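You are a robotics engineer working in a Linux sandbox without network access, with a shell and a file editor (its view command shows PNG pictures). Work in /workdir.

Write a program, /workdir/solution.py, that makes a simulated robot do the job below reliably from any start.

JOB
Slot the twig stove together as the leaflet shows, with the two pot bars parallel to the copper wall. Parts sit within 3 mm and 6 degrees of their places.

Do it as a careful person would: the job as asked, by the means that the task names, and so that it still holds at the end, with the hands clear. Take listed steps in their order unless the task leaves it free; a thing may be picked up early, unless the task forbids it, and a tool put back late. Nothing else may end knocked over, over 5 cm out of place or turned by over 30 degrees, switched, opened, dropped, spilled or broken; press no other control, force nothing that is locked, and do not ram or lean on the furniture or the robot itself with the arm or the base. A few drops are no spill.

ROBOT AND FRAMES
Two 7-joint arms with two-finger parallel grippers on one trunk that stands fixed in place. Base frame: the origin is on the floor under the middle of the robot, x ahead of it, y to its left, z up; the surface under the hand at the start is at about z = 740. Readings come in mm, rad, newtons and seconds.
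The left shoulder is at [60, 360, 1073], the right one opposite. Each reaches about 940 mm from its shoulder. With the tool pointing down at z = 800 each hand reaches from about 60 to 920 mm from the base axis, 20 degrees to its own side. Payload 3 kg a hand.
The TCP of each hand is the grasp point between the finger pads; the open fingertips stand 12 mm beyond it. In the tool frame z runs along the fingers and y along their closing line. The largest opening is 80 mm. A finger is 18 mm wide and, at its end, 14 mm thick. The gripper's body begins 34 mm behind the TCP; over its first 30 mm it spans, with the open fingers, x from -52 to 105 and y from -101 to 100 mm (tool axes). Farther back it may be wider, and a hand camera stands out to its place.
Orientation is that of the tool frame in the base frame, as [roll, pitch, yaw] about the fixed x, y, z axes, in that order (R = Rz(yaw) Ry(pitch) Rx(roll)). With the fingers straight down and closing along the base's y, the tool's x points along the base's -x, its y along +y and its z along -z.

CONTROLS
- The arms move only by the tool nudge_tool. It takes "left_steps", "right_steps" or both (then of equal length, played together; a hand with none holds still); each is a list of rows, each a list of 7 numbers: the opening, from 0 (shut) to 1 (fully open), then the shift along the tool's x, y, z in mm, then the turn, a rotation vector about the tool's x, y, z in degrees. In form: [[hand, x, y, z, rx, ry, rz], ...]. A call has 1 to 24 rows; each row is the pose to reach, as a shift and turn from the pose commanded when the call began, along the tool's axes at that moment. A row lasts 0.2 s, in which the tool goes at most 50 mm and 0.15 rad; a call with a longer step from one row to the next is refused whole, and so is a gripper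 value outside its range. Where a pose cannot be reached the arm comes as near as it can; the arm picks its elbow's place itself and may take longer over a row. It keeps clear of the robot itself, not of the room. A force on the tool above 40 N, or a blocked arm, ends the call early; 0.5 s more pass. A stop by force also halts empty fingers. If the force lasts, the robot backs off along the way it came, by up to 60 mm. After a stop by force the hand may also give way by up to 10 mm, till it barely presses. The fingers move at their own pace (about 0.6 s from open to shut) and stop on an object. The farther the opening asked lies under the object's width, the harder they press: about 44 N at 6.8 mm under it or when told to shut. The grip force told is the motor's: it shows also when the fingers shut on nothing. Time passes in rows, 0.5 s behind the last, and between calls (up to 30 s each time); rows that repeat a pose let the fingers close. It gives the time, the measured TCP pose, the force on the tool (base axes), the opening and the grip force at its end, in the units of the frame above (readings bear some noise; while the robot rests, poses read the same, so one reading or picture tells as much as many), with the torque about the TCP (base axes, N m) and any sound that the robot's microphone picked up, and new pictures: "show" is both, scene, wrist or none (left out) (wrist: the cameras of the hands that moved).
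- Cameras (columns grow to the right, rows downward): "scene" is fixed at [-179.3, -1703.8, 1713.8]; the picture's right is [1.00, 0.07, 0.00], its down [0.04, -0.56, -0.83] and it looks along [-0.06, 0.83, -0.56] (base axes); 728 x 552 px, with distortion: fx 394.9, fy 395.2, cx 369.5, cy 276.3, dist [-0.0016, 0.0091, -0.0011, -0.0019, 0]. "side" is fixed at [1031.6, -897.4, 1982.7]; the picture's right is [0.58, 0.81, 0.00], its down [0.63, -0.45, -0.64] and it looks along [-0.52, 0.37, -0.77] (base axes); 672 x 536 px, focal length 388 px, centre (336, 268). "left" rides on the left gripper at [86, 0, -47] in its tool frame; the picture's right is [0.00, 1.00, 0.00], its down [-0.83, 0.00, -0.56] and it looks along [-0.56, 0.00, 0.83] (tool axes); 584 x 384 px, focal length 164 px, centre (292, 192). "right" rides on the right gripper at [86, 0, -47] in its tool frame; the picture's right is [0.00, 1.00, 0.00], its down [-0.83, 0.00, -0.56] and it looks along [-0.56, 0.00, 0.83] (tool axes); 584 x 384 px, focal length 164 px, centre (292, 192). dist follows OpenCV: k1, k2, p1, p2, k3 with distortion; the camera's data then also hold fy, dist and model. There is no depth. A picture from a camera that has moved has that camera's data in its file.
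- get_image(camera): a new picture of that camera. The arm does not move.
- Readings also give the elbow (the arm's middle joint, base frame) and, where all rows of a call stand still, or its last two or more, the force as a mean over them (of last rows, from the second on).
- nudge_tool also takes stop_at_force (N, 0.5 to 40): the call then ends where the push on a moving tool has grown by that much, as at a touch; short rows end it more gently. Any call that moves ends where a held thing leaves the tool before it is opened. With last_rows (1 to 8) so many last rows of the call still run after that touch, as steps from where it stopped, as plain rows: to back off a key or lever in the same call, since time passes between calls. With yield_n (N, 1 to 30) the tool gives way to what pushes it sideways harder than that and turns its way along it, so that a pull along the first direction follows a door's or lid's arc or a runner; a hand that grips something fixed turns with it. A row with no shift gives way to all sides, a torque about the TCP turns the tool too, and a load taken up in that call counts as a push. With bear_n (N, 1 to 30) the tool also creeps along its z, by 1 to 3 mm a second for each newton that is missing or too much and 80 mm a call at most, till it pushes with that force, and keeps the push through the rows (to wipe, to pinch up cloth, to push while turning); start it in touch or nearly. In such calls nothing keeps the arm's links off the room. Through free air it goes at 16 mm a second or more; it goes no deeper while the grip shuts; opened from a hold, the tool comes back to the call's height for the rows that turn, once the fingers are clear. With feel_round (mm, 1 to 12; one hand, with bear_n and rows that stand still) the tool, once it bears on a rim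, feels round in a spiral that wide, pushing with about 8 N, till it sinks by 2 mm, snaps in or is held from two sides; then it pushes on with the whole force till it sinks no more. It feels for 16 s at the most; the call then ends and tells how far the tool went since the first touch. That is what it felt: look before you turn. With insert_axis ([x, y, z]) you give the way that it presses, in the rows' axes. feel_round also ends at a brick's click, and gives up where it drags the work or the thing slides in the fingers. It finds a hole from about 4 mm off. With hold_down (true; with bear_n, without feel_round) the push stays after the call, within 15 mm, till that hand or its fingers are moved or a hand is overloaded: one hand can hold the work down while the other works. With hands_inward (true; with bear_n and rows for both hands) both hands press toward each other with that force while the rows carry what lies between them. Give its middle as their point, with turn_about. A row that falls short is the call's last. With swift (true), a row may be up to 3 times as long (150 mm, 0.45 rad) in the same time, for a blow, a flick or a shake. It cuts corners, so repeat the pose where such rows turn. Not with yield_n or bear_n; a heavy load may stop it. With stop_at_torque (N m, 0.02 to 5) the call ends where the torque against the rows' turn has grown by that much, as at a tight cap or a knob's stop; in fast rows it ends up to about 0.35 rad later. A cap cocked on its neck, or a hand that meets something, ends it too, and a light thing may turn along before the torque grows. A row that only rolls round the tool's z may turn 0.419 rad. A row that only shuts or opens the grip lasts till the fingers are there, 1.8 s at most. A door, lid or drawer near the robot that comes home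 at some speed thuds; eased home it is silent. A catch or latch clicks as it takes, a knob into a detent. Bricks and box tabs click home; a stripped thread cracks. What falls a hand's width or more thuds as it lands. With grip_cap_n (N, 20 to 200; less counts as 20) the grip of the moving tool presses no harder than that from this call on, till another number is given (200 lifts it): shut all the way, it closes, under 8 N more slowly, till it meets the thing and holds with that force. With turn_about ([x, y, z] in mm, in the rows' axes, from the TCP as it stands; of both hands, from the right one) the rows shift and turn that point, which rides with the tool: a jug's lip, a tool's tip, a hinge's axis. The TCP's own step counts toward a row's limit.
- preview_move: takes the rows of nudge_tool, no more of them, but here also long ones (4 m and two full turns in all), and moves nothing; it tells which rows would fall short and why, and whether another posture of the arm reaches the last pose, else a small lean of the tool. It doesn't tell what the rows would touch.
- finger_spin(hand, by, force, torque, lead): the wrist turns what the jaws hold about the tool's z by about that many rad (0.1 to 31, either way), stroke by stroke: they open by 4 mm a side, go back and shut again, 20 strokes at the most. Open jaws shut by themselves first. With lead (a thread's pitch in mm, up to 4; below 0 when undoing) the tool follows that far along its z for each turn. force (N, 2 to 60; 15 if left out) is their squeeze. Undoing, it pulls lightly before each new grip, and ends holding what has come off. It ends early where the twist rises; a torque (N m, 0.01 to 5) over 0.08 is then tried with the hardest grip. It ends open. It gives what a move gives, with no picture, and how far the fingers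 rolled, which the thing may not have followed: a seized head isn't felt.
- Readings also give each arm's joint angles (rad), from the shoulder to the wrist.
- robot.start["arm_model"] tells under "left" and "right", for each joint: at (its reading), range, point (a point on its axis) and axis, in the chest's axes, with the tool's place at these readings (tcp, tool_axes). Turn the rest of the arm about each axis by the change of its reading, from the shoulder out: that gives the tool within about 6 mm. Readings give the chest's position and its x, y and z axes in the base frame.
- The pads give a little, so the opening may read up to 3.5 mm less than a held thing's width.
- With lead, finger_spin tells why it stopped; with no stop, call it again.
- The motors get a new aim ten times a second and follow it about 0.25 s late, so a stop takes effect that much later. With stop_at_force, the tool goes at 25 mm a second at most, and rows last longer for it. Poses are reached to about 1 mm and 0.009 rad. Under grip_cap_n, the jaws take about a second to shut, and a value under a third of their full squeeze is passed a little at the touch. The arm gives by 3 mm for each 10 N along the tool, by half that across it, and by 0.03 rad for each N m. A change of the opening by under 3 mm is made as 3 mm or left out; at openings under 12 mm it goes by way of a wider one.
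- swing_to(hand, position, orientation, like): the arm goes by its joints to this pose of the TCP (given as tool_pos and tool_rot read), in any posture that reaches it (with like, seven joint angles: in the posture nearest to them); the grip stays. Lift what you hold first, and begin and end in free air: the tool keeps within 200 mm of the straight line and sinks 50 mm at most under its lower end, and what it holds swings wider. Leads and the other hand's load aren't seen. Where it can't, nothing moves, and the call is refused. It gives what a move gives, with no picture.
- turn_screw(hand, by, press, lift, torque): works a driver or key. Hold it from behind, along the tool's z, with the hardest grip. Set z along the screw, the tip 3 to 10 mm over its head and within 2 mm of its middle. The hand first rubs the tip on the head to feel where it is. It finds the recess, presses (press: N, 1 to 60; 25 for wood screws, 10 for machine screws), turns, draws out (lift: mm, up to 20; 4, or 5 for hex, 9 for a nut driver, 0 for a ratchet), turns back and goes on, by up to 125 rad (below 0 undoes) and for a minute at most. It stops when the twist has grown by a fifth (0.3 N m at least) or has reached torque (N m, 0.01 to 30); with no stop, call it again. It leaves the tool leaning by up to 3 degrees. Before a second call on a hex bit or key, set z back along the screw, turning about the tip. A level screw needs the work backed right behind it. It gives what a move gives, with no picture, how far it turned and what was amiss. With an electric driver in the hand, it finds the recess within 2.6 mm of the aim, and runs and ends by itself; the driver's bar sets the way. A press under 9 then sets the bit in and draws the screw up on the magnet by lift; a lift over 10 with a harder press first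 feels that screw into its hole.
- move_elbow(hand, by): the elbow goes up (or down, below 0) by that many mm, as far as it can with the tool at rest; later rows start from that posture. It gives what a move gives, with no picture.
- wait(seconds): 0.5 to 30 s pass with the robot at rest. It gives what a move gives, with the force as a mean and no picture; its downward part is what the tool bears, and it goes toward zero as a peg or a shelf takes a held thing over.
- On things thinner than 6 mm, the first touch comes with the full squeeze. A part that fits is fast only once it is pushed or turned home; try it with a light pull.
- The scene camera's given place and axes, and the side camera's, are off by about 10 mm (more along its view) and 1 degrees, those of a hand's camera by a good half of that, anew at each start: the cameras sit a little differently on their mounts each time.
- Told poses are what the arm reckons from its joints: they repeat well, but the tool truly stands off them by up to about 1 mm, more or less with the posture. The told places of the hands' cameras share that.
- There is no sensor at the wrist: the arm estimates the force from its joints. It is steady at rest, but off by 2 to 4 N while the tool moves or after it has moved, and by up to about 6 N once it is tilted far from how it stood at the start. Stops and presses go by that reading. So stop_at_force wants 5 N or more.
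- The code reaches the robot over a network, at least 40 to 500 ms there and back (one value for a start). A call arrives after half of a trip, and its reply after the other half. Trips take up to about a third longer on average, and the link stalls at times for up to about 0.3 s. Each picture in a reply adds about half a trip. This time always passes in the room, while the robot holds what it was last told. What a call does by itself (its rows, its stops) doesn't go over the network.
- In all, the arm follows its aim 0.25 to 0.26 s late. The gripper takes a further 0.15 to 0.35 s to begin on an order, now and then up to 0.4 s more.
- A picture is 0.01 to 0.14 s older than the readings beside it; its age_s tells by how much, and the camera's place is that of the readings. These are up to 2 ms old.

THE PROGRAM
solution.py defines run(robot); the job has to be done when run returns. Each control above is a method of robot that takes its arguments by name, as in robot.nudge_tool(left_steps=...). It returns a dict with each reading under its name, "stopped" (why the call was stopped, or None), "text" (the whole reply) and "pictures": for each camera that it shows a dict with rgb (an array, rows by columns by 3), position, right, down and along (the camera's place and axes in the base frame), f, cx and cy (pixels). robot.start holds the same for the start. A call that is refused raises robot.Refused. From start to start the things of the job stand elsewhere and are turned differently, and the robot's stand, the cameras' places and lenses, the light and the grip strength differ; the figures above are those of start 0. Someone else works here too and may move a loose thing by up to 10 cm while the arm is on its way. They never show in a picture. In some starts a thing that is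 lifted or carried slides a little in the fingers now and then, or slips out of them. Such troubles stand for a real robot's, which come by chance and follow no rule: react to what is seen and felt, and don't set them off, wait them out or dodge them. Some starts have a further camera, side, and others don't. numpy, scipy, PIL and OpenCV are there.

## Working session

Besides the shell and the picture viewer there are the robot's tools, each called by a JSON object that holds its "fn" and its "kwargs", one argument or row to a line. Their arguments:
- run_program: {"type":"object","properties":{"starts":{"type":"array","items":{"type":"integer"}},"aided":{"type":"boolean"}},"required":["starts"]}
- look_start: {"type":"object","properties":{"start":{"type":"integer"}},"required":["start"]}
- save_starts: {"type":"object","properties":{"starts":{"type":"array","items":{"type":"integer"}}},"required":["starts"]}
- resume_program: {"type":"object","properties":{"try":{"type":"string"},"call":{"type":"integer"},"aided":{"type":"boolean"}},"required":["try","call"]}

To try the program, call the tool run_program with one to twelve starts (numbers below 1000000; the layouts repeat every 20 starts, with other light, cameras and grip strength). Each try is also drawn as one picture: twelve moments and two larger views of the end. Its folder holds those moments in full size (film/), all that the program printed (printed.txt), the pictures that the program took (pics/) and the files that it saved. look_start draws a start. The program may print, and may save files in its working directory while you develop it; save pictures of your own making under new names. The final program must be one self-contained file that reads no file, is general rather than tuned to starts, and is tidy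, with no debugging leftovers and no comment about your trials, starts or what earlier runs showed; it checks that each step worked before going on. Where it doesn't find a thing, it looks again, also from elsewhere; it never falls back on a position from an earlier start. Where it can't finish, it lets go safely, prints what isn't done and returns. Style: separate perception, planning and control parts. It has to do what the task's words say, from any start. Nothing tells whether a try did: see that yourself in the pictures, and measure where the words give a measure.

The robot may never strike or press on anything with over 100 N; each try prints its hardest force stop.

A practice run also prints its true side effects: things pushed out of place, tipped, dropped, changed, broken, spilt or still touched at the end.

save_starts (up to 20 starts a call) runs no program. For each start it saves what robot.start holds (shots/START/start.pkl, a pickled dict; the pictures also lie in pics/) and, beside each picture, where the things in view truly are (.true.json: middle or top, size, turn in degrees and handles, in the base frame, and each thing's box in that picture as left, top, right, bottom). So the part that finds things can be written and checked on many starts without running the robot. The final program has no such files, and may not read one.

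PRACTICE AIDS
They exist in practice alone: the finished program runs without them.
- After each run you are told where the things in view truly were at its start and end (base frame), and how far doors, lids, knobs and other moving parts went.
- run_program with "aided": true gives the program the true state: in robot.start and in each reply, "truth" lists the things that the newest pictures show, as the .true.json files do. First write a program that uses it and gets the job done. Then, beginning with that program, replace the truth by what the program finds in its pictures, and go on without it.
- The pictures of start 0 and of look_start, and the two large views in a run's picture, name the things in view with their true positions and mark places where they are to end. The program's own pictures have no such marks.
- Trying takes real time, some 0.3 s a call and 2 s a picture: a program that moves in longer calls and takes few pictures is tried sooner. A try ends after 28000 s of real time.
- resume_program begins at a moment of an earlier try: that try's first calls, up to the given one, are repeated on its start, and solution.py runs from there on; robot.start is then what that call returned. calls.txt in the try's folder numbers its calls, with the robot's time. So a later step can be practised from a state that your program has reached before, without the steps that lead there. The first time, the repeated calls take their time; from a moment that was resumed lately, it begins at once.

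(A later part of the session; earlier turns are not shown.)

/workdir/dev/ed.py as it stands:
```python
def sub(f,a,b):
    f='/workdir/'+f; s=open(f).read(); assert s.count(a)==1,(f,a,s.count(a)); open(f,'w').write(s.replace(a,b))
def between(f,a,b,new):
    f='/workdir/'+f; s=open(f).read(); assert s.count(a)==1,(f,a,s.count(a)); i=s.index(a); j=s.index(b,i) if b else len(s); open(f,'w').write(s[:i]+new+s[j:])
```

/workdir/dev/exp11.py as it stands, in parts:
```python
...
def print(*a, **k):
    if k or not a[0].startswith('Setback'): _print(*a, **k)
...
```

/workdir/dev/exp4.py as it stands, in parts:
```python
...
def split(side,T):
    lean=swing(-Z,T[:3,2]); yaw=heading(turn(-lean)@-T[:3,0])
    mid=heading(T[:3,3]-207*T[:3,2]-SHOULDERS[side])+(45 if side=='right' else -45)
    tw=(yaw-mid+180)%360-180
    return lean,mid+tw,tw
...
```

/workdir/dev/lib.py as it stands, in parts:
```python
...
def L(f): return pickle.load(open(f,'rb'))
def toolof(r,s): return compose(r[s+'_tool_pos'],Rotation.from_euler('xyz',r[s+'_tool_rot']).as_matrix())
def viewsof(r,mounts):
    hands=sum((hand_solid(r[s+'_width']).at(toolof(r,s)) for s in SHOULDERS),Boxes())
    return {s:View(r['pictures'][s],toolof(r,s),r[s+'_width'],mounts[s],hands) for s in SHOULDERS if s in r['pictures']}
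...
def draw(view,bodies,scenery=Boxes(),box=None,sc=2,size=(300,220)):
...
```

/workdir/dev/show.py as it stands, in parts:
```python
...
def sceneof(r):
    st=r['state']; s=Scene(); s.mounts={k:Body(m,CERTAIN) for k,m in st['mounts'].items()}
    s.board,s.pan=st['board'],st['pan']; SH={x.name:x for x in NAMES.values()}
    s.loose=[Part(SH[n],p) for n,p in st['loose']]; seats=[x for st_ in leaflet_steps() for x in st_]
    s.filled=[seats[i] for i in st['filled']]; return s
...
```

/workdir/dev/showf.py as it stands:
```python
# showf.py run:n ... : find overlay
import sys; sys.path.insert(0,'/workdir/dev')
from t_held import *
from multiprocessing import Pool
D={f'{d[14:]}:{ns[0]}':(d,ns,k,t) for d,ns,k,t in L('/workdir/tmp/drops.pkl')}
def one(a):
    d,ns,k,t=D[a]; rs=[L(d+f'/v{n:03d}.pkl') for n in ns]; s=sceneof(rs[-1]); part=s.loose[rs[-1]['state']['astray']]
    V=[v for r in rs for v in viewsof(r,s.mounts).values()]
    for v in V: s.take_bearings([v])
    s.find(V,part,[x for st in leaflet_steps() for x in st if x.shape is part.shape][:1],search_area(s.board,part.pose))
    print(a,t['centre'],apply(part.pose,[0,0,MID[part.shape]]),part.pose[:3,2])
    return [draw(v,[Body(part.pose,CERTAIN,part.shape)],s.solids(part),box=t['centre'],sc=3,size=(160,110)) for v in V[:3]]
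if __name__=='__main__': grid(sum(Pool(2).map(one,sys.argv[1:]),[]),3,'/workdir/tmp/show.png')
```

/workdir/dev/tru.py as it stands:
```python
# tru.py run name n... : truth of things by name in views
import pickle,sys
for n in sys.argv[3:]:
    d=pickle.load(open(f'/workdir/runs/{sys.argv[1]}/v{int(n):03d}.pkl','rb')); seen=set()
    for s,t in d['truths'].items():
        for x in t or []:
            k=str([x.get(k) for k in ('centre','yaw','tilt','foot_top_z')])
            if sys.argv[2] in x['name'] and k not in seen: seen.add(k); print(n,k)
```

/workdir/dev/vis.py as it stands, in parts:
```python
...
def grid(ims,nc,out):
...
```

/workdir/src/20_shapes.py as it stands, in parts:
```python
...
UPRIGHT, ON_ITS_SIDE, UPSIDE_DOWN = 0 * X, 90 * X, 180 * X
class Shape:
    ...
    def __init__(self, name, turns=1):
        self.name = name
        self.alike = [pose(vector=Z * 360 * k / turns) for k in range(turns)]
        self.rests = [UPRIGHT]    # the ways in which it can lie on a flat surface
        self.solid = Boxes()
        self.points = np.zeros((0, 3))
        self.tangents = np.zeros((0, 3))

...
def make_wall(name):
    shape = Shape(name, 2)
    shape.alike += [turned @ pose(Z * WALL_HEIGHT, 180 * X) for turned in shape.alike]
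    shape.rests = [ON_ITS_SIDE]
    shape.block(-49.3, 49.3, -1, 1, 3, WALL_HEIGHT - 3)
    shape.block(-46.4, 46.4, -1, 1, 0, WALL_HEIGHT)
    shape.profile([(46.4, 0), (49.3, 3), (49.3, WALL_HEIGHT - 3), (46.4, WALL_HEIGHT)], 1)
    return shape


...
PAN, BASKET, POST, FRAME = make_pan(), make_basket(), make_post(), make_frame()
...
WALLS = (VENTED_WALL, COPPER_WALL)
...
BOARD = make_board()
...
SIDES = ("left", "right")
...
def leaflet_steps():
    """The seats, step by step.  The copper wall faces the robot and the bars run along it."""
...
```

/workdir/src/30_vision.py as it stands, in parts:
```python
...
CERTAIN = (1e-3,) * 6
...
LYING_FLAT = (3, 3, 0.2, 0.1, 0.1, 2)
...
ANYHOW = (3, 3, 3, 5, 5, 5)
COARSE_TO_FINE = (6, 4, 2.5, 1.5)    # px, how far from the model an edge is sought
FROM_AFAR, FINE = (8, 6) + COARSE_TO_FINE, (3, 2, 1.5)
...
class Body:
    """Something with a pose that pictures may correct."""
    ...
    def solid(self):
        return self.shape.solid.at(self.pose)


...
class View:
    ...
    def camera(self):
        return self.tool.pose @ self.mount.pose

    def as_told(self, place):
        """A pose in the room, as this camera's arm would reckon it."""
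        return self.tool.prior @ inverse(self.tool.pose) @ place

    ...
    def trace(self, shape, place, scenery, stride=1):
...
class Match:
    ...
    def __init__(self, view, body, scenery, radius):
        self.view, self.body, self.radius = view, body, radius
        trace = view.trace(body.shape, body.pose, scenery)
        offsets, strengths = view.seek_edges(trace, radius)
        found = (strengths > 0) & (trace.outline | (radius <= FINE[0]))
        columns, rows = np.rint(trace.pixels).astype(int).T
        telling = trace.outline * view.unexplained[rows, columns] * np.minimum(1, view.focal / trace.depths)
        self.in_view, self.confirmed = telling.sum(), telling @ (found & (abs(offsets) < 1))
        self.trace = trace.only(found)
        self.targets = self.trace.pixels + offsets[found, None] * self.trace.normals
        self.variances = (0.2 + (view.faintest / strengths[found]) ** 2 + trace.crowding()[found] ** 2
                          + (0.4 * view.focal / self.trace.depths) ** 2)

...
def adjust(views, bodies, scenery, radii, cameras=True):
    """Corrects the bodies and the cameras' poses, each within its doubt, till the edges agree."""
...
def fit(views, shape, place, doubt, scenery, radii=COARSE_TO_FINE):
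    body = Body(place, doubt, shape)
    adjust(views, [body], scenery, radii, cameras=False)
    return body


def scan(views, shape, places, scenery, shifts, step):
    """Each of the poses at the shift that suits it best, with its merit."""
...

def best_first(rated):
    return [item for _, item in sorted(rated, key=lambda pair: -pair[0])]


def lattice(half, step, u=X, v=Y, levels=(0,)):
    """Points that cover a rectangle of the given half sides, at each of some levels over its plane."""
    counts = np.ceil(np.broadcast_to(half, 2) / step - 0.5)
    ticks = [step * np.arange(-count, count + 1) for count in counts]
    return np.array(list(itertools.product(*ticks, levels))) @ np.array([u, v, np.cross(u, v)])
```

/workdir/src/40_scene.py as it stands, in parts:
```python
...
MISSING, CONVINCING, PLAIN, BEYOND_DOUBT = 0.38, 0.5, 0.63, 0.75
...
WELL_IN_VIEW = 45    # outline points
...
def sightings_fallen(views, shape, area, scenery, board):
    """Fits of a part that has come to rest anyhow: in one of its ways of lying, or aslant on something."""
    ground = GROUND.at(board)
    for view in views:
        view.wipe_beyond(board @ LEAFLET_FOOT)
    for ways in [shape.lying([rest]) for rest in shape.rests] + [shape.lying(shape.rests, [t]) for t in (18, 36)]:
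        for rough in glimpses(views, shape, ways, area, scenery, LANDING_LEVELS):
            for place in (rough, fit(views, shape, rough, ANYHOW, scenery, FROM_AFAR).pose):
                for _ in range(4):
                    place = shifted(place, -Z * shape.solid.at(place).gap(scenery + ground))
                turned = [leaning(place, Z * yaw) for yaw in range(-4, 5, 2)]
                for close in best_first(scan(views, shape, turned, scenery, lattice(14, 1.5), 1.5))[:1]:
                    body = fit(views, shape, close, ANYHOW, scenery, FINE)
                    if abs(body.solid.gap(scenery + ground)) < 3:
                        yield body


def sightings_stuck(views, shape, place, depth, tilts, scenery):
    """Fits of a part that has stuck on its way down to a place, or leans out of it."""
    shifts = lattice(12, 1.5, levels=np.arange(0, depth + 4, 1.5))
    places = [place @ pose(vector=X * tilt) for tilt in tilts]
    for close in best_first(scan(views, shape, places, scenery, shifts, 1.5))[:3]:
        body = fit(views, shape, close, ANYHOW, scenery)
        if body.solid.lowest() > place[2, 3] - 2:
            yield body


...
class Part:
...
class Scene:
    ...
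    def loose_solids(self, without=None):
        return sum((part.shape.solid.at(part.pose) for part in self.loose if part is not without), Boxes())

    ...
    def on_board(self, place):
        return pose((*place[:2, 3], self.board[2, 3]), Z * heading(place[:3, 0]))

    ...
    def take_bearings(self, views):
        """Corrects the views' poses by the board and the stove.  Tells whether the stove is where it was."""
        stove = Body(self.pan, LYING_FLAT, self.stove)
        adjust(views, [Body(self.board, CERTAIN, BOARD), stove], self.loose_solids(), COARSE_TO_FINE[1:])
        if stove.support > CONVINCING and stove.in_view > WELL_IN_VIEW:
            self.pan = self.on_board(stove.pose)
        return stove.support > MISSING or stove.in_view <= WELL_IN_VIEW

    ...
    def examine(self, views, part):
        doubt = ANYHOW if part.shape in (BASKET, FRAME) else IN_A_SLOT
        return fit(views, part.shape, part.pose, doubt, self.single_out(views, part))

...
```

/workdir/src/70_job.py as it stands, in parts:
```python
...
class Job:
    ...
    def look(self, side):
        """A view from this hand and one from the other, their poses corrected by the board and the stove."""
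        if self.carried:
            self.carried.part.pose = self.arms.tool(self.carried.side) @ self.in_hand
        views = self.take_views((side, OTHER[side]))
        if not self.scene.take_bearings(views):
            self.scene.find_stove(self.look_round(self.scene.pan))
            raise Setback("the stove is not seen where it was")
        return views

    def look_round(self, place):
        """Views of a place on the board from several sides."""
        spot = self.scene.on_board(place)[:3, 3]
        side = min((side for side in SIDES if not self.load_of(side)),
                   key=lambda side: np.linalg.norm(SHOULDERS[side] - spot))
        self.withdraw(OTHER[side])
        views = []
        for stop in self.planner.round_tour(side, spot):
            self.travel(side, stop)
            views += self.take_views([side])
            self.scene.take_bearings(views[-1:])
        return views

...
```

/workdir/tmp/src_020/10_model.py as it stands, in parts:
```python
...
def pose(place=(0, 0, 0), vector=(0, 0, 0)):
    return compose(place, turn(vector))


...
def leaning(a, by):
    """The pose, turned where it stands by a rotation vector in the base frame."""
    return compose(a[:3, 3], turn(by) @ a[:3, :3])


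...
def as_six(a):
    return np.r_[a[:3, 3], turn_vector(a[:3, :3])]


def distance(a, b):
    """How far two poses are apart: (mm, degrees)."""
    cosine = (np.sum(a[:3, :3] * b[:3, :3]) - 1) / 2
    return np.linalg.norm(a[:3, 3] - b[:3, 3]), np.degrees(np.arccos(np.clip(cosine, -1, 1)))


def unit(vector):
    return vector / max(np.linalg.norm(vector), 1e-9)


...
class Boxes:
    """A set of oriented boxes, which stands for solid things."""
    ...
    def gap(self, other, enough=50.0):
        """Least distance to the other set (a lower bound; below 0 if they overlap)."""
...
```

View /workdir/tmp/show.png

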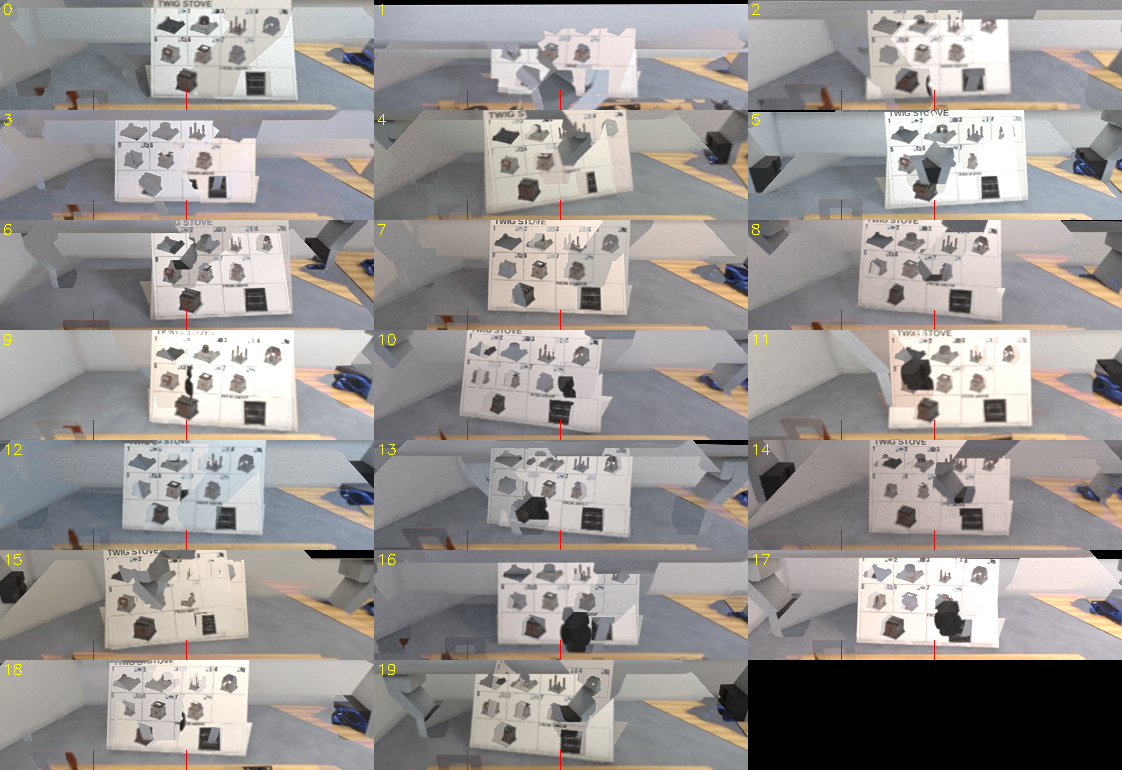

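```bash
cd /workdir; awk '/PLAN fire/{f=1} f{print} /does not go in/{exit}' runs/022_start3/log.txt | grep -v "fit board" | sed 's/ j \[.*//' | awk '{$1=$1};1' | cut -c1-130 | head -50; cd dev; python tru.py 022_start3 basket 6 7 8 9 10 11 12 13
```

```text
16.6 PLAN fire basket ('left', 10, array([610. , -10.23, 749.22, -1.27, -0.61, -99.74]), array([-0., 0., 0.]))
33.9 mv l 16 [609.3 -9.5 819. ] err [-0.91 0.26 0.79] 0.2 w 80.0 F [2.1, -0.8, 2.0]
37.5 mv r 14 [ 752.4 -174.7 921.9] err [0.38 0.08 0.89] 0.3 w 80.0 F [1.8, -0.2, -1.0]
37.5 views 6
37.5 fit fire basket 0.69/62 [ 0.07 0.17 0.33 0.42 -1.32 -5.41]
39.0 mv l 2 [610.3 -8.5 814. ] err [ 0.2 -0.15 0.04] 0.4 w 80.0 F [2.2, -1.4, 2.1]
41.3 mv l 5 9.0 [610.1 -7.8 773.8] err [ 0. 0.55 -0.16] 0.3 w 80.0 F [1.5, -1.5, 1.2]
42.9 mv l 3 [610.2 -7.9 774.1] err [ 0.1 -0.1 0.3] 0.0 w 71.8 F [1.8, -1.5, 1.2]
44.2 mv l 2 20.0 [609.8 -8.1 792.5] err [-0.4 -0.2 0.4] 0.0 w 71.8 F [1.3, -1.3, 0.0]
49.8 mv l 24 [754.8 27.5 905.3] err [ 0.27 -0.18 0.17] 0.4 w 71.8 F [1.7, 0.3, 0.8]
51.4 mv l 5 [754.8 27.5 810.8] err [ 0.27 -0.18 -0.35] 0.3 w 71.8 F [1.5, -0.7, -0.6]
51.4 views 7
51.4 fit fire basket 0.60/75 [ 0.47 -0.02 -0.49 -0.31 0.64 0. ]
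51.4 INHAND fire basket [-1.06 0.11 0.83 0.3 0.82 -0.05] w 71.8
53.0 mv l 1 7.0 [753. 28.8 805.7] err [-0.47 -0.52 -0.02] 0.4 w 71.8 F [1.8, -1.6, 0.6]
53.0 views 8
53.0 fit fire basket 0.73/72 [ 0.46 -0.11 -0.15 -0.24 -0.02 0. ]
53.0 INHAND fire basket [-1.48 0.1 1.07 0.54 0.8 -0.1 ] w 71.8
54.6 mv l 1 7.0 [753.3 28.9 801.8] err [0.13 0.23 0.32] 0.1 w 71.8 F [0.5, -1.9, 1.1]
55.6 mv l 1 7.0 [753.5 28.6 792. ] err [ 0.33 -0.07 -0.48] 0.2 w 71.8 F [0.6, -0.6, 0.5]
56.8 mv l 2 7.0 TOUCH [752.7 29.6 788.4] err [-0.47 0.93 6.42] 0.2 w 71.8 F [0.9, 1.2, 0.3]
56.8 views 9
56.8 fit fire basket 0.74/61 [-0.89 -0.13 0.38 -0.07 0.18 -0. ]
56.8 INHAND fire basket [-0.75 0.01 0.55 0.61 0.98 -0.11] w 71.8
59.0 mv l 3 20.0 [753.3 28.7 811. ] err [ 0.6 -0.9 -0.48] 0.2 w 71.8 F [-0.3, -0.6, -0.5]
59.0 views 10
59.0 fit fire basket 0.66/73 [ 0.8 0.08 -0.22 0. -0.11 -0. ]
59.0 INHAND fire basket [-1.45 0.08 0.91 0.61 0.87 -0.11] w 71.8
60.7 mv l 1 7.0 [752.8 28.7 805.7] err [-0.14 -0.1 0.54] 0.1 w 71.8 F [1.4, -1.5, 0.8]
61.8 mv l 2 7.0 [752.8 28.8 792.1] err [-0.14 -0. -0.06] 0.0 w 71.8 F [1.2, -1.0, 0.5]
63.0 mv l 2 7.0 TOUCH [752.5 29.7 788.5] err [-0.44 0.9 6.84] 0.2 w 71.8 F [0.5, -0.6, 0.8]
63.0 views 11
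63.0 fit fire basket 0.70/69 [-0.81 -0.02 0.43 0.15 0.14 -0. ]
63.0 INHAND fire basket [-0.8 0. 0.34 0.46 1.01 -0.08] w 71.8
65.3 mv l 3 20.0 [752.9 29.3 810.9] err [ 0.4 -0.4 -0.26] 0.1 w 71.8 F [1.7, 0.1, 0.4]
65.3 views 12
65.3 fit fire basket 0.65/74 [ 0.9 0.08 -0.22 -0.03 -0.09 0. ]
65.3 INHAND fire basket [-1.6 0.09 0.72 0.49 0.92 -0.09] w 71.8
66.8 mv l 1 7.0 [752.5 27.3 804.9] err [-0.41 -0.08 -0.28] 0.3 w 71.8 F [0.9, -0.6, 0.1]
68.0 mv l 2 7.0 [751.5 26.8 793.1] err [ 0.59 -0.57 0.92] 0.3 w 71.8 F [0.4, -0.4, 0.5]
69.3 mv l 2 7.0 TOUCH [752.2 28.5 789.5] err [1.29 1.13 7.82] 0.3 w 71.7 F [2.2, 1.6, 0.7]
69.3 views 13
69.3 fit fire basket 0.76/67 [-0.97 0.07 0.71 0.22 0.07 0. ]
69.3 INHAND fire basket [-0.81 0.08 -0.16 0.27 1. -0.05] w 71.7
71.5 mv l 3 20.0 [751. 27.4 810.2] err [-1.2 -1.1 -0.98] 0.2 w 71.7 F [1.7, -0.7, 1.0]
71.5 views 14
71.5 fit fire basket 0.69/73 [ 0.82 -0.01 -0.17 -0.06 -0.13 -0. ]
71.5 INHAND fire basket [-1.53 0.09 0.16 0.33 0.87 -0.06] w 71.7
73.2 mv l 1 7.0 [751.9 26. 804.2] err [-1.39 -0.65 -0.29] 0.3 w 71.7 F [1.0, -1.0, -0.8]
73.2 views 15
6 [[610.0, -10.0, 766.0], 54.0, 0, [749.0, 783.0]]
7 [[756.0, 27.0, 803.0], 159.0, 1, [784.0, 821.0]]
8 [[755.0, 29.0, 798.0], 159.0, 1, [780.0, 815.0]]
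9 [[754.0, 30.0, 780.0], 159.0, 0, [763.0, 798.0]]
10 [[755.0, 29.0, 804.0], 159.0, 0, [787.0, 821.0]]
11 [[754.0, 29.0, 781.0], 159.0, 0, [764.0, 798.0]]
11 [[754.0, 29.0, 781.0], 159.0, 0, [764.0, 799.0]]
12 [[754.0, 29.0, 803.0], 159.0, 0, [786.0, 821.0]]
13 [[754.0, 28.0, 782.0], 159.0, 0, [765.0, 799.0]]
```

```bash
cd /workdir; grep SURVEY runs/022_start3/log.txt | awk '{$1=$1};1' | cut -c1-230; awk '/PLAN fire/{f=1} f{print} /SEATED True/{exit}' runs/022_start3/log.txt | grep "fit board" | awk '{$1=$1};1' | cut -c1-130 | head -20; cd dev; cat show.py | head -30
```

```text
16.6 SURVEY [728.96 29.76 749.15 0. -0.01 -0.02] [754.46 29.97 749.15 0. 0. 0.03] [ -1.89 0.02 -12.89 0.25 -0.39 0.03] [-1.8 0.15 -9.32 0.52 0.46 0.4 ]
37.5 fit board 0.92/222 | stove 0.90/99 [ 0.07 -2.29 -0.25 0.12 0.12 0.1 ] tools 1.3/0.17 0.7/0.06
51.4 fit board 0.93/198 | stove 0.76/144 [-0.42 0.59 -0.27 0.1 0.02 0.24] tools 1.3/0.07 0.6/0.07
53.0 fit board 0.94/191 | stove 0.87/105 [ 0.04 -0.49 -0.33 0.07 0. 0.03] tools 1.3/0.06 0.5/0.06
56.8 fit board 0.94/182 | stove 0.64/96 [-0.25 -0.17 -0.21 0.1 0.02 0.19] tools 1.5/0.09 0.6/0.07
59.0 fit board 0.93/198 | stove 0.80/144 [ 0.09 0.42 -0.31 0.08 -0.03 0.02] tools 1.2/0.12 0.6/0.07
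63.0 fit board 0.93/182 | stove 0.70/95 [-0.07 -0.36 -0.27 0.1 0.01 -0.04] tools 1.8/0.07 0.7/0.07
65.3 fit board 0.93/199 | stove 0.83/145 [ 0.34 -0.68 -0.26 0.06 -0.01 -0.24] tools 0.7/0.07 0.6/0.07
69.3 fit board 0.93/183 | stove 0.79/96 [-0.07 -0.91 -0.16 0.01 0.01 0.18] tools 1.1/0.09 0.7/0.06
71.5 fit board 0.93/199 | stove 0.81/110 [ 0.05 0.26 -0.2 0.04 0. -0.18] tools 0.9/0.05 0.6/0.07
73.2 fit board 0.93/192 | stove 0.84/96 [-0.12 -0.15 -0.11 0.01 0.04 0.29] tools 0.8/0.09 0.6/0.05
77.0 fit board 0.92/180 | stove 0.79/94 [-0.04 -0.42 -0.02 0.01 0.04 0.03] tools 1.0/0.21 0.8/0.06
109.6 fit board 0.90/119 | stove 0.90/74 [ 1.08 4.05 -0.25 -0.02 0.05 -0.67] tools 0.6/0.09
114.6 fit board 0.91/144 | stove 0.86/79 [-0.06 -0.28 -0.05 -0.01 0.04 0.1 ] tools 0.6/0.07
119.5 fit board 0.88/88 | stove 0.96/139 [-1.44 -0.26 0.11 0.03 -0.05 0.01] tools 0.5/0.04
138.6 fit board 0.94/251 | stove 0.81/80 [ 0.79 0.31 -0.11 -0. 0. -0.2 ] tools 0.7/0.04 0.6/0.09
149.8 fit board 0.95/211 | stove 0.91/143 [-0.4 -0.2 -0.25 0.04 0.01 0.02] tools 0.8/0.12 0.7/0.09
158.2 fit board 0.94/276 | stove 0.92/205 [-0.05 0.3 -0.29 0.05 -0.02 0.02] tools 0.7/0.09 0.6/0.08
# usage: show.py rundir n1 n2 ... : both hand pictures of those views, cropped around the stove
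import sys; sys.path.insert(0,'/workdir/dev')
from lib import *
def sceneof(r):
    st=r['state']; s=Scene(); s.mounts={k:Body(m,CERTAIN) for k,m in st['mounts'].items()}
    s.board,s.pan=st['board'],st['pan']; SH={x.name:x for x in NAMES.values()}
    s.loose=[Part(SH[n],p) for n,p in st['loose']]; seats=[x for st_ in leaflet_steps() for x in st_]
    s.filled=[seats[i] for i in st['filled']]; return s
if __name__=='__main__':
    ims=[]
    for n in sys.argv[2:]:
        r=L(f'/workdir/runs/{sys.argv[1]}/v{int(n):03d}.pkl'); s=sceneof(r); V=viewsof(r,s.mounts)
        for k,v in V.items(): ims.append(draw(v,[],box=s.pan[:3,3]+80*Z,sc=3,size=(240,200)))
    grid(ims,'/workdir/tmp/show.png',2) if False else cv2.imwrite('/workdir/tmp/show.png',np.vstack([np.hstack(ims[i:i+2]) for i in range(0,len(ims),2)]))
```

```bash
cd /workdir/dev; cat > /tmp/l.py <<'E'
import sys; sys.path.insert(0,'/workdir/dev')
from show import *
ims=[]
for n in (6,12):
    r=L(f'/workdir/runs/022_start3/v{n:03d}.pkl'); s=sceneof(r); V=list(viewsof(r,s.mounts).values())
    if n==6: p0=s.pan
    s.take_bearings(V); print(as_six(s.pan))
    for v in V:
        for p in (p0,s.pan): ims.append(draw(v,[Body(p,CERTAIN,PAN)],s.loose_solids(),box=s.pan[:3,3]+10*Z,sc=3,size=(200,130)))
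grid(ims,2,'/workdir/tmp/show.png')
E
python /tmp/l.py
```

```text
[754.53  27.68 749.15   0.     0.     0.13]
[754.27  26.99 749.15   0.     0.     0.34]
```

View /workdir/tmp/show.png

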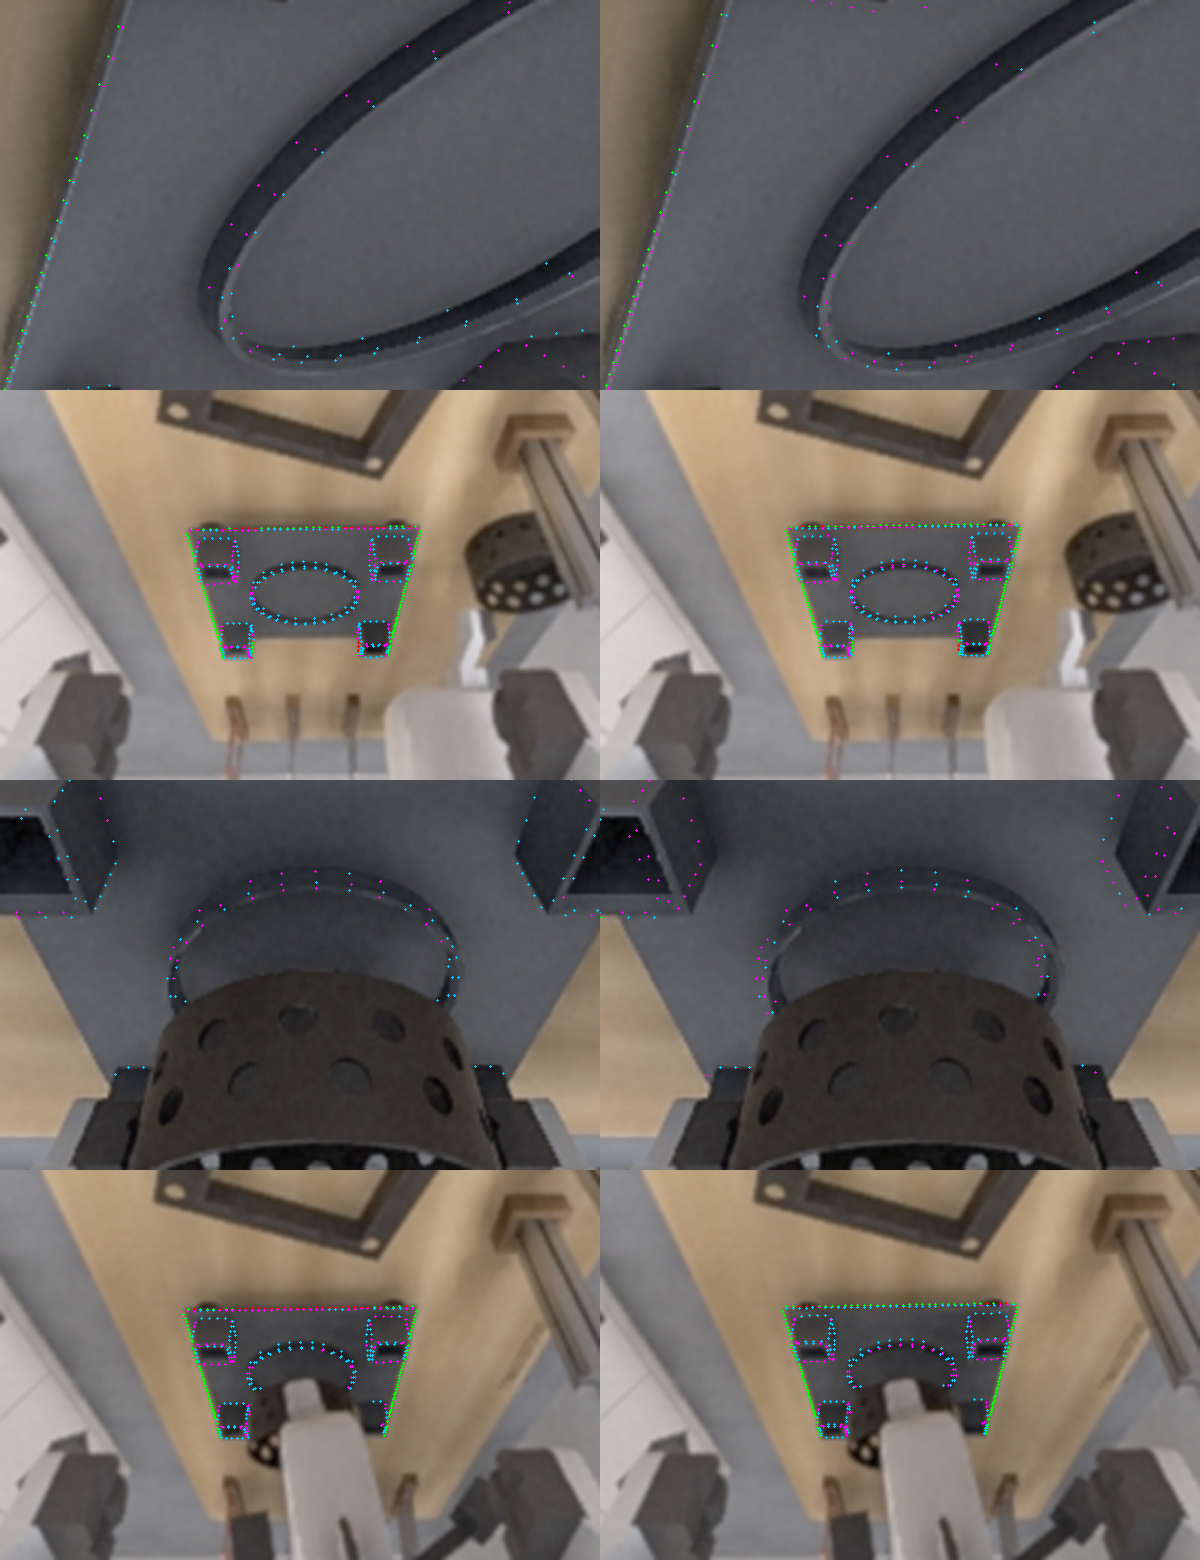

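```bash
cd /workdir/dev; cat > t_pan.py <<'E'
import sys; sys.path.insert(0,'/workdir/dev')
from show import *
from multiprocessing import Pool
def old(s,V):
    stove = Body(s.pan, LYING_FLAT, s.stove)
    adjust(V, [Body(s.board, CERTAIN, BOARD), stove], s.loose_solids(), (4,2.5,1.5)); return stove
def fine(s,V,radii=(3,3,2,1.5),d=LYING_FLAT):
    stove = Body(s.pan, d, s.stove)
    adjust(V, [Body(s.board, CERTAIN, BOARD), stove], s.loose_solids(), radii); return stove
def fine3(s,V): return fine(s,V,FINE)
def scanned(s,V):
    stove = Body(s.pan, LYING_FLAT, s.stove)
    for stove.pose in best_first(scan(V,s.stove,[s.pan],s.loose_solids(),lattice(6,1),1)): pass
    adjust(V, [Body(s.board, CERTAIN, BOARD), stove], s.loose_solids(), FINE); return stove
def one(d):
    out=[]; pans={}; prev=None
    for f in sorted(glob.glob(d+'/v*.pkl'))[5:N]:
        r=L(f); T=[t for x in r['truths'].values() for t in x or [] if 'ash pan' in t['name']]
        s=sceneof(r); jump=prev is None or distance(s.pan,prev)[0]>10; prev=s.pan; row=[]
        for m in M:
            s=sceneof(r); V=list(viewsof(r,s.mounts).values())
            if not jump: s.pan=pans[m]
            b=globals()[m](s,V)
            if b.support > CONVINCING and b.in_view > WELL_IN_VIEW: s.pan=s.on_board(b.pose)
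            pans[m]=s.pan
            if T: row.append(np.r_[s.pan[:2,3]-T[0]['centre'][:2],b.support])
        if T and r['state']['carried']: out.append((f[14:],s.loose[r['state']['carried'][1]].shape.name,np.array(row)))
    return out
if __name__=='__main__':
    N=int(sys.argv[1]); M=sys.argv[2].split(',')
    R=sum(Pool(2).map(one,sorted(d for p in sys.argv[3:] for d in glob.glob('/workdir/runs/'+p)),1),[])
    for n in sorted({r[1] for r in R}):
        E=np.array([np.linalg.norm(r[2][:,:2],axis=1) for r in R if r[1]==n]); print(n,len(E),'mean',E.mean(0),'p95',np.percentile(E,95,axis=0),'max',E.max(0))
    for j,m in enumerate(M): print(m,[(r[0][:-4],r[2][j].round(1).tolist()) for r in sorted(R,key=lambda r:-np.linalg.norm(r[2][j,:2]))[:5]],'min support',min(r[2][j,2] for r in R))
E
time OMP_NUM_THREADS=1 timeout 570 python t_pan.py 22 old,fine3,scanned '016*' '02[02]*'
```

```text
corner post 95 mean [0.54 0.53 0.53] p95 [1.02 0.98 1.06] max [1.41 1.36 1.36]
fire basket 35 mean [1.28 0.36 0.4 ] p95 [3.85 0.88 0.87] max [4.26 1.07 1.07]
vented wall 4 mean [0.51 0.51 0.51] p95 [0.66 0.66 0.66] max [0.67 0.67 0.67]
old [('022_start3/v016', [0.1, -4.3, 0.8]), ('022_start3/v013', [0.2, -3.9, 0.8]), ('022_start3/v015', [0.1, -3.8, 0.8]), ('022_start3/v014', [0.2, -3.7, 0.8]), ('022_start3/v012', [0.3, -3.0, 0.8])] min support 0.6375355985891586
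fine3 [('016_start42/v020', [-0.9, 1.0, 0.8]), ('016_start42/v019', [-1.0, 0.9, 0.9]), ('016_start48/v019', [-0.7, 0.9, 0.8]), ('016_start42/v016', [-0.9, 0.7, 0.8]), ('016_start53/v007', [-0.2, -1.0, 1.0])] min support 0.6429229104361615
scanned [('016_start42/v019', [-1.0, 0.9, 0.9]), ('016_start42/v020', [-0.9, 1.0, 0.8]), ('016_start42/v010', [-0.8, 1.0, 0.8]), ('016_start48/v019', [-0.8, 0.9, 0.8]), ('016_start42/v016', [-0.9, 0.7, 0.8])] min support 0.6168330623054636
real	2m16.803s
user	3m53.718s
sys	0m3.677s
```

```bash
cd /workdir/dev; cat > t_pan2.py <<'E'
from t_pan import *
def scan2(s,V):
    stove = Body(s.pan, LYING_FLAT, s.stove)
    turned=[leaning(s.pan,Z*a) for a in (0,-2,2)]
    for stove.pose in best_first(scan(V,stove.shape,turned,s.loose_solids(),lattice(9,1.5),1.5))[:1]: pass
    adjust(V, [Body(s.board, CERTAIN, BOARD), stove], s.loose_solids(), FINE); return stove
def one(d):
    out=[]; rng=np.random.default_rng(len(d)+int(d[-2:].replace('t','')))
    for f in sorted(glob.glob(d+'/v*.pkl'))[5:56:2]:
        r=L(f); row=[]
        def go(m,p):
            s=sceneof(r); V=list(viewsof(r,s.mounts).values()); s.pan=s.pan@p
            b=globals()[m](s,V); return b,[v.as_told(b.pose) for v in V]
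        if not r['state']['carried']: continue
        k=SIDES.index(r['state']['carried'][0])
        ref=go('fine3',pose())[1][k]
        p=pose((*rng.uniform(-4,4,2),0),Z*rng.uniform(-2,2))
        for m,q in [(m,q) for q in (pose(),p) for m in M]:
            b,t=go(m,q); row.append([*(t[k]-ref)[:2,3],b.support])
        out.append((f[14:],sceneof(r).loose[r['state']['carried'][1]].shape.name,np.array(row)))
    return out
if __name__=='__main__':
    M=sys.argv[1].split(',')
    R=sum(Pool(2).map(one,sorted(d for p in sys.argv[2:] for d in glob.glob('/workdir/runs/'+p)),1),[])
    for n in sorted({r[1] for r in R}):
        E=np.array([np.linalg.norm(r[2][:,:2],axis=1) for r in R if r[1]==n]); print(n,len(E),'mean',E.mean(0),'max',E.max(0))
    for j,m in enumerate(M+M): print(m,[(r[0][:-4],r[2][j].round(1).tolist()) for r in sorted(R,key=lambda r:-np.linalg.norm(r[2][j,:2]))[:3]])
E
time OMP_NUM_THREADS=1 timeout 575 python t_pan2.py old,fine3,scan2 '016*' '022*'
```

```text
copper wall 9 mean [0.01 0.   0.   0.27 0.6  0.01] max [0.02 0.   0.02 1.95 2.48 0.08]
corner post 44 mean [0.02 0.   0.01 0.49 0.66 0.03] max [0.12 0.   0.05 4.71 4.01 0.2 ]
fire basket 6 mean [0.45 0.   2.35 2.48 2.76 2.16] max [1.11 0.   4.9  5.68 5.36 4.38]
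pot bar 15 mean [0.02 0.   0.   0.37 1.03 0.01] max [0.18 0.   0.02 3.5  5.11 0.08]
top frame 5 mean [0.   0.   0.   1.41 1.94 0.02] max [0.01 0.   0.01 3.48 3.95 0.05]
vented wall 28 mean [0.02 0.   0.   0.91 1.59 0.01] max [0.14 0.   0.03 4.89 6.03 0.08]
old [('022_start3/v012', [0.2, -1.1, 0.8]), ('022_start3/v008', [0.3, -0.6, 0.9]), ('022_start3/v016', [0.4, 0.1, 0.8])]
fine3 [('016_start42/v010', [0.0, 0.0, 0.9]), ('016_start42/v016', [0.0, 0.0, 0.8]), ('016_start42/v020', [0.0, 0.0, 0.8])]
scan2 [('022_start3/v016', [0.4, 4.9, 0.8]), ('022_start3/v014', [-0.6, 3.7, 0.7]), ('022_start3/v012', [-0.2, 1.8, 0.9])]
old [('022_start3/v012', [-4.6, -3.3, 0.6]), ('022_start12/v034', [0.5, -4.9, 0.3]), ('016_start51/v010', [-0.6, 4.7, 0.5])]
fine3 [('022_start12/v034', [1.9, -5.7, 0.3]), ('022_start3/v012', [-4.6, -2.8, 0.6]), ('016_start51/v042', [-3.5, -3.7, 0.4])]
scan2 [('022_start3/v016', [-0.2, 4.4, 0.8]), ('022_start3/v014', [-0.3, 3.3, 0.8]), ('022_start3/v012', [-0.2, 1.8, 0.9])]
real	1m54.315s
user	2m56.262s
sys	0m5.082s
```

```bash
cd /workdir; cat > /tmp/e.py <<'E'
import sys; sys.path.insert(0,'/workdir/dev')
from ed import *
f='src/40_scene.py'
sub(f,'''        adjust(views, [Body(self.board, CERTAIN, BOARD), stove], self.loose_solids(), COARSE_TO_FINE[1:])
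''','''        stove.pose = slid_to_fit(views, stove.shape, self.pan, self.loose_solids(), 9, 2)
        adjust(views, [Body(self.board, CERTAIN, BOARD), stove], self.loose_solids(), FINE)
''')
between(f,'                turned = [leaning(place, Z * yaw) for yaw in range(-4, 5, 2)]','def sightings_stuck','''                body = fit(views, shape, slid_to_fit(views, shape, place, scenery, 14, 4), ANYHOW, scenery, FINE)
                if abs(body.solid.gap(scenery + ground)) < 3:
                    yield body


''')
sub('src/30_vision.py','def best_first(rated):','''def slid_to_fit(views, shape, place, scenery, reach, turning):
    """The pose, slid and turned on the level within these bounds to where it suits the pictures best."""
    turned = [leaning(place, Z * yaw) for yaw in range(-turning, turning + 1, 2)]
    return next(iter(best_first(scan(views, shape, turned, scenery, lattice(reach, 1.5), 1.5))), place)


def best_first(rated):''')
f='dev/t_pan.py'
sub(f,"def one(d):","""def new(s,V):
    stove = Body(s.pan, LYING_FLAT, s.stove); stove.pose = slid_to_fit(V, stove.shape, s.pan, s.loose_solids(), 9, 2)
    adjust(V, [Body(s.board, CERTAIN, BOARD), stove], s.loose_solids(), FINE); return stove
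def one(d):""")
sub(f,"if T and r['state']['carried']: out.append((f[14:],s.loose[r['state']['carried'][1]].shape.name,np.array(row)))","if T: out.append((f[14:],s.loose[r['state']['carried'][1]].shape.name if r['state']['carried'] else f'none{len(V)}',np.array(row)))")
E
python /tmp/e.py; cd dev; time OMP_NUM_THREADS=1 timeout 1500 python t_pan.py 70 old,new '016*' '02[02]*'
```

```text
copper wall 26 mean [0.51 0.51] p95 [0.97 0.96] max [1.3  1.29]
corner post 111 mean [0.55 0.53] p95 [1.02 1.1 ] max [1.41 1.37]
fire basket 35 mean [1.28 0.39] p95 [3.85 0.99] max [4.26 1.16]
none1 380 mean [0.94 0.83] p95 [2.12 2.02] max [8.62 4.22]
none2 620 mean [0.65 0.62] p95 [1.4  1.35] max [6.58 2.9 ]
pot bar 38 mean [0.73 0.73] p95 [1.24 1.23] max [1.83 1.81]
top frame 18 mean [0.49 0.5 ] p95 [0.91 0.91] max [0.95 0.93]
vented wall 81 mean [0.46 0.44] p95 [1.   0.95] max [1.34 1.34]
old [('022_start12/v058', [-8.6, -0.0, 0.8]), ('022_start12/v059', [-8.6, -0.0, 0.4]), ('022_start12/v060', [-8.6, -0.0, 0.4]), ('022_start12/v061', [-8.6, -0.0, 0.4]), ('022_start12/v062', [-8.6, -0.0, 0.4])] min support 0.0
new [('022_start12/v060', [-4.2, -0.1, 0.7]), ('022_start12/v063', [3.8, -1.3, 0.8]), ('022_start12/v066', [3.7, -1.2, 0.8]), ('022_start12/v067', [3.7, -1.2, 0.0]), ('020_start64/v016', [-0.3, -3.2, 0.8])] min support 0.0
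real	6m18.232s
user	9m58.689s
sys	0m11.690s
```

```bash
cd /workdir; cat > /tmp/e.py <<'E'
import sys; sys.path.insert(0,'/workdir/dev')
from ed import *
sub('src/20_shapes.py','''        self.solid = Boxes()
        self.points''','''        self.pierced = False      # whether the edges within its outline are those of holes
        self.solid = Boxes()
        self.points''')
sub('src/20_shapes.py',"    shape.rests = [ON_ITS_SIDE]","    shape.rests, shape.pierced = [ON_ITS_SIDE], True")
sub('src/30_vision.py',"        telling = trace.outline * view.unexplained[rows, columns] * np.minimum(1, view.focal / trace.depths)\n",
"""        telling = ((trace.outline | body.shape.pierced) * view.unexplained[rows, columns]
                   * np.minimum(1, view.focal / trace.depths))
""")
sub('src/70_job.py','''            self.scene.take_bearings(views[-1:])
''','''        self.scene.take_bearings(views)
''')
E
python /tmp/e.py; cd dev; sed -i 's/for v in V: s.take_bearings(\[v\])/s.take_bearings(V)/' t_find*.py showf.py; cat > t_wall.py <<'E'
from t_held import *
from multiprocessing import Pool
def one(d):
    out=[]; last=None
    for f in sorted(glob.glob(d+'/v*.pkl'))[5:]:
        r=L(f); s=sceneof(r); st=r['state']; was,last=last,st['carried']
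        if st['carried'] or len(st['filled'])<5: continue
        V=list(viewsof(r,s.mounts).values()); s.take_bearings(V); seats=[x for q in leaflet_steps() for x in q]
        def both(kind,part):
            v=[]
            for p in (False,True):
                part.shape.pierced=p; b=s.examine(V,part); v+=[b.support,b.in_view]
            out.append((kind+' '+part.shape.name[:3],*v,f[14:]))
        just=None
        if was and s.loose[was[1]].shape in WALLS:
            part=s.loose[was[1]]; just=min(range(5,9),key=lambda i:distance(s.pan@seats[i].pose@pose(Z*40.5),part.pose@pose(Z*40.5))[0])
            part.pose=s.pan@seats[just].pose; both('check',part)
        for i in range(5,9):
            if i in st['filled']:
                x=s.filled[st['filled'].index(i)]; keep=list(s.filled); s.filled.remove(x); both('filled',Part(x.shape,s.pan@x.pose)); s.filled=keep
            elif i!=just: both('empty',Part(seats[i].shape,s.pan@seats[i].pose))
        W=[p for p in s.loose if p.shape in WALLS]
        if W and not was: both('pick',min(W,key=lambda p:distance(p.pose,toolof(r,'left'))[0]))
    return out
if __name__=='__main__':
    R=sum(Pool(2).map(one,sorted(glob.glob('/workdir/runs/016*')),1),[])
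    for n in sorted({r[0] for r in R}):
        A=np.array([r[1:5] for r in R if r[0]==n]); q=(0,5,50,95,100)
        print(n,len(A),'old',np.percentile(A[A[:,1]>(45 if 'filled' in n else 0),0],q),'new',np.percentile(A[A[:,3]>(45 if 'filled' in n else 0),2],q),'in view',np.median(A[:,[1,3]],axis=0).round())
E
time OMP_NUM_THREADS=1 python t_wall.py
```

```text
check cop 12 old [0.79 0.8  0.87 0.9  0.9 ] new [0.68 0.74 0.84 0.88 0.88] in view [50. 66.]
check ven 36 old [0.67 0.69 0.84 0.91 0.93] new [0.65 0.67 0.87 0.93 0.94] in view [52. 91.]
empty cop 88 old [0.   0.   0.12 0.63 0.74] new [0.   0.   0.12 0.4  0.52] in view [17. 31.]
empty ven 112 old [0.   0.05 0.29 0.53 0.74] new [0.   0.08 0.18 0.36 0.56] in view [31. 82.]Traceback (most recent call last):
  File "/workdir/dev/t_wall.py", line 29, in <module>
    print(n,len(A),'old',np.percentile(A[A[:,1]>(45 if 'filled' in n else 0),0],q),'new',np.percentile(A[A[:,3]>(45 if 'filled' in n else 0),2],q),'in view',np.median(A[:,[1,3]],axis=0).round())
                         ~~~~~~~~~~~~~^^^^^^^^^^^^^^^^^^^^^^^^^^^^^^^^^^^^^^^^^^^^
    return _quantile_unchecked(
        a, q, axis, out, overwrite_input, method, keepdims, weights)
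    return _ureduce(a,
                    func=_quantile_ureduce_func,
    ...<5 lines>...
                    overwrite_input=overwrite_input,
                    method=method)
    r = func(a, **kwargs)
    result = _quantile(arr,
                       quantiles=q,
    ...<2 lines>...
                       out=out,
                       weights=wgt)
    slices_having_nans = np.isnan(arr[-1, ...])
                                  ~~~^^^^^^^^^
IndexError: index -1 is out of bounds for axis 0 with size 0

real	2m1.299s
user	3m33.423s
sys	0m3.582s
```

```bash
cd /workdir/dev; sed -i "s/(45 if 'filled' in n else 0)/(25 if 'filled' in n else 0)/g" t_wall.py; time OMP_NUM_THREADS=1 python t_wall.py 2>&1 | tail -4 | cut -c1-200
```

```text
    slices_having_nans = np.isnan(arr[-1, ...])
                                  ~~~^^^^^^^^^
IndexError: index -1 is out of bounds for axis 0 with size 0
real	1m53.550s
user	3m25.937s
sys	0m4.283s
```

```bash
cd /workdir/dev; sed -i "s/np.percentile(/P(/g; s/^def one(d):/P=lambda a,q:(len(a),np.percentile(a,q)) if len(a) else None\ndef one(d):/" t_wall.py; time OMP_NUM_THREADS=1 python t_wall.py 2>&1 | tail -4 | cut -c1-200
```

```text
filled cop 108 old None new (40, array([0.61, 0.75, 0.83, 0.87, 0.87])) in view [ 9. 16.]
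filled ven 476 old (79, array([0.69, 0.74, 0.84, 0.89, 0.9 ])) new (228, array([0.38, 0.47, 0.71, 0.85, 0.89])) in view [ 9. 22.]
pick cop 12 old (12, array([0.76, 0.76, 0.84, 0.87, 0.87])) new (12, array([0.72, 0.74, 0.81, 0.86, 0.88])) in view [ 68. 145.]
pick ven 40 old (40, array([0.5 , 0.56, 0.74, 0.86, 0.9 ])) new (40, array([0.33, 0.35, 0.5 , 0.66, 0.7 ])) in view [ 67. 165.]
real	2m36.009s
user	3m37.888s
sys	0m6.141s
```

```bash
cd /workdir; cat > /tmp/e.py <<'E'
import sys; sys.path.insert(0,'/workdir/dev')
from ed import *
sub('src/20_shapes.py','''        self.pierced = False      # whether the edges within its outline are those of holes
''','''        self.pierced = False      # whether it is a plate with holes along its y
''')
sub('src/30_vision.py',"""        telling = ((trace.outline | body.shape.pierced) * view.unexplained[rows, columns]
""","""        see_through = body.shape.pierced * (unit(view.camera[:3, 3] - body.pose[:3, 3]) @ body.pose[:3, 1]) ** 2
        telling = (np.maximum(trace.outline, see_through) * view.unexplained[rows, columns]
""")
E
python /tmp/e.py; cd dev; time OMP_NUM_THREADS=1 python t_wall.py 2>&1 | sed 's/old.*new/new/' | cut -c1-200
```

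```text
check cop 12 new (12, array([0.75, 0.79, 0.86, 0.89, 0.9 ])) in view [50. 52.]
check ven 36 new (36, array([0.66, 0.69, 0.86, 0.92, 0.93])) in view [52. 67.]
empty cop 88 new (82, array([0.  , 0.  , 0.11, 0.53, 0.62])) in view [17. 17.]
empty ven 112 new (108, array([0.  , 0.08, 0.22, 0.42, 0.67])) in view [31. 57.]
filled cop 108 new None in view [ 9. 10.]
filled ven 476 new (143, array([0.4 , 0.62, 0.77, 0.84, 0.87])) in view [ 9. 12.]
pick cop 12 new (12, array([0.76, 0.76, 0.85, 0.87, 0.88])) in view [68. 74.]
pick ven 40 new (40, array([0.5 , 0.55, 0.72, 0.85, 0.85])) in view [67. 69.]
real	2m25.611s
user	3m36.758s
sys	0m5.199s
```

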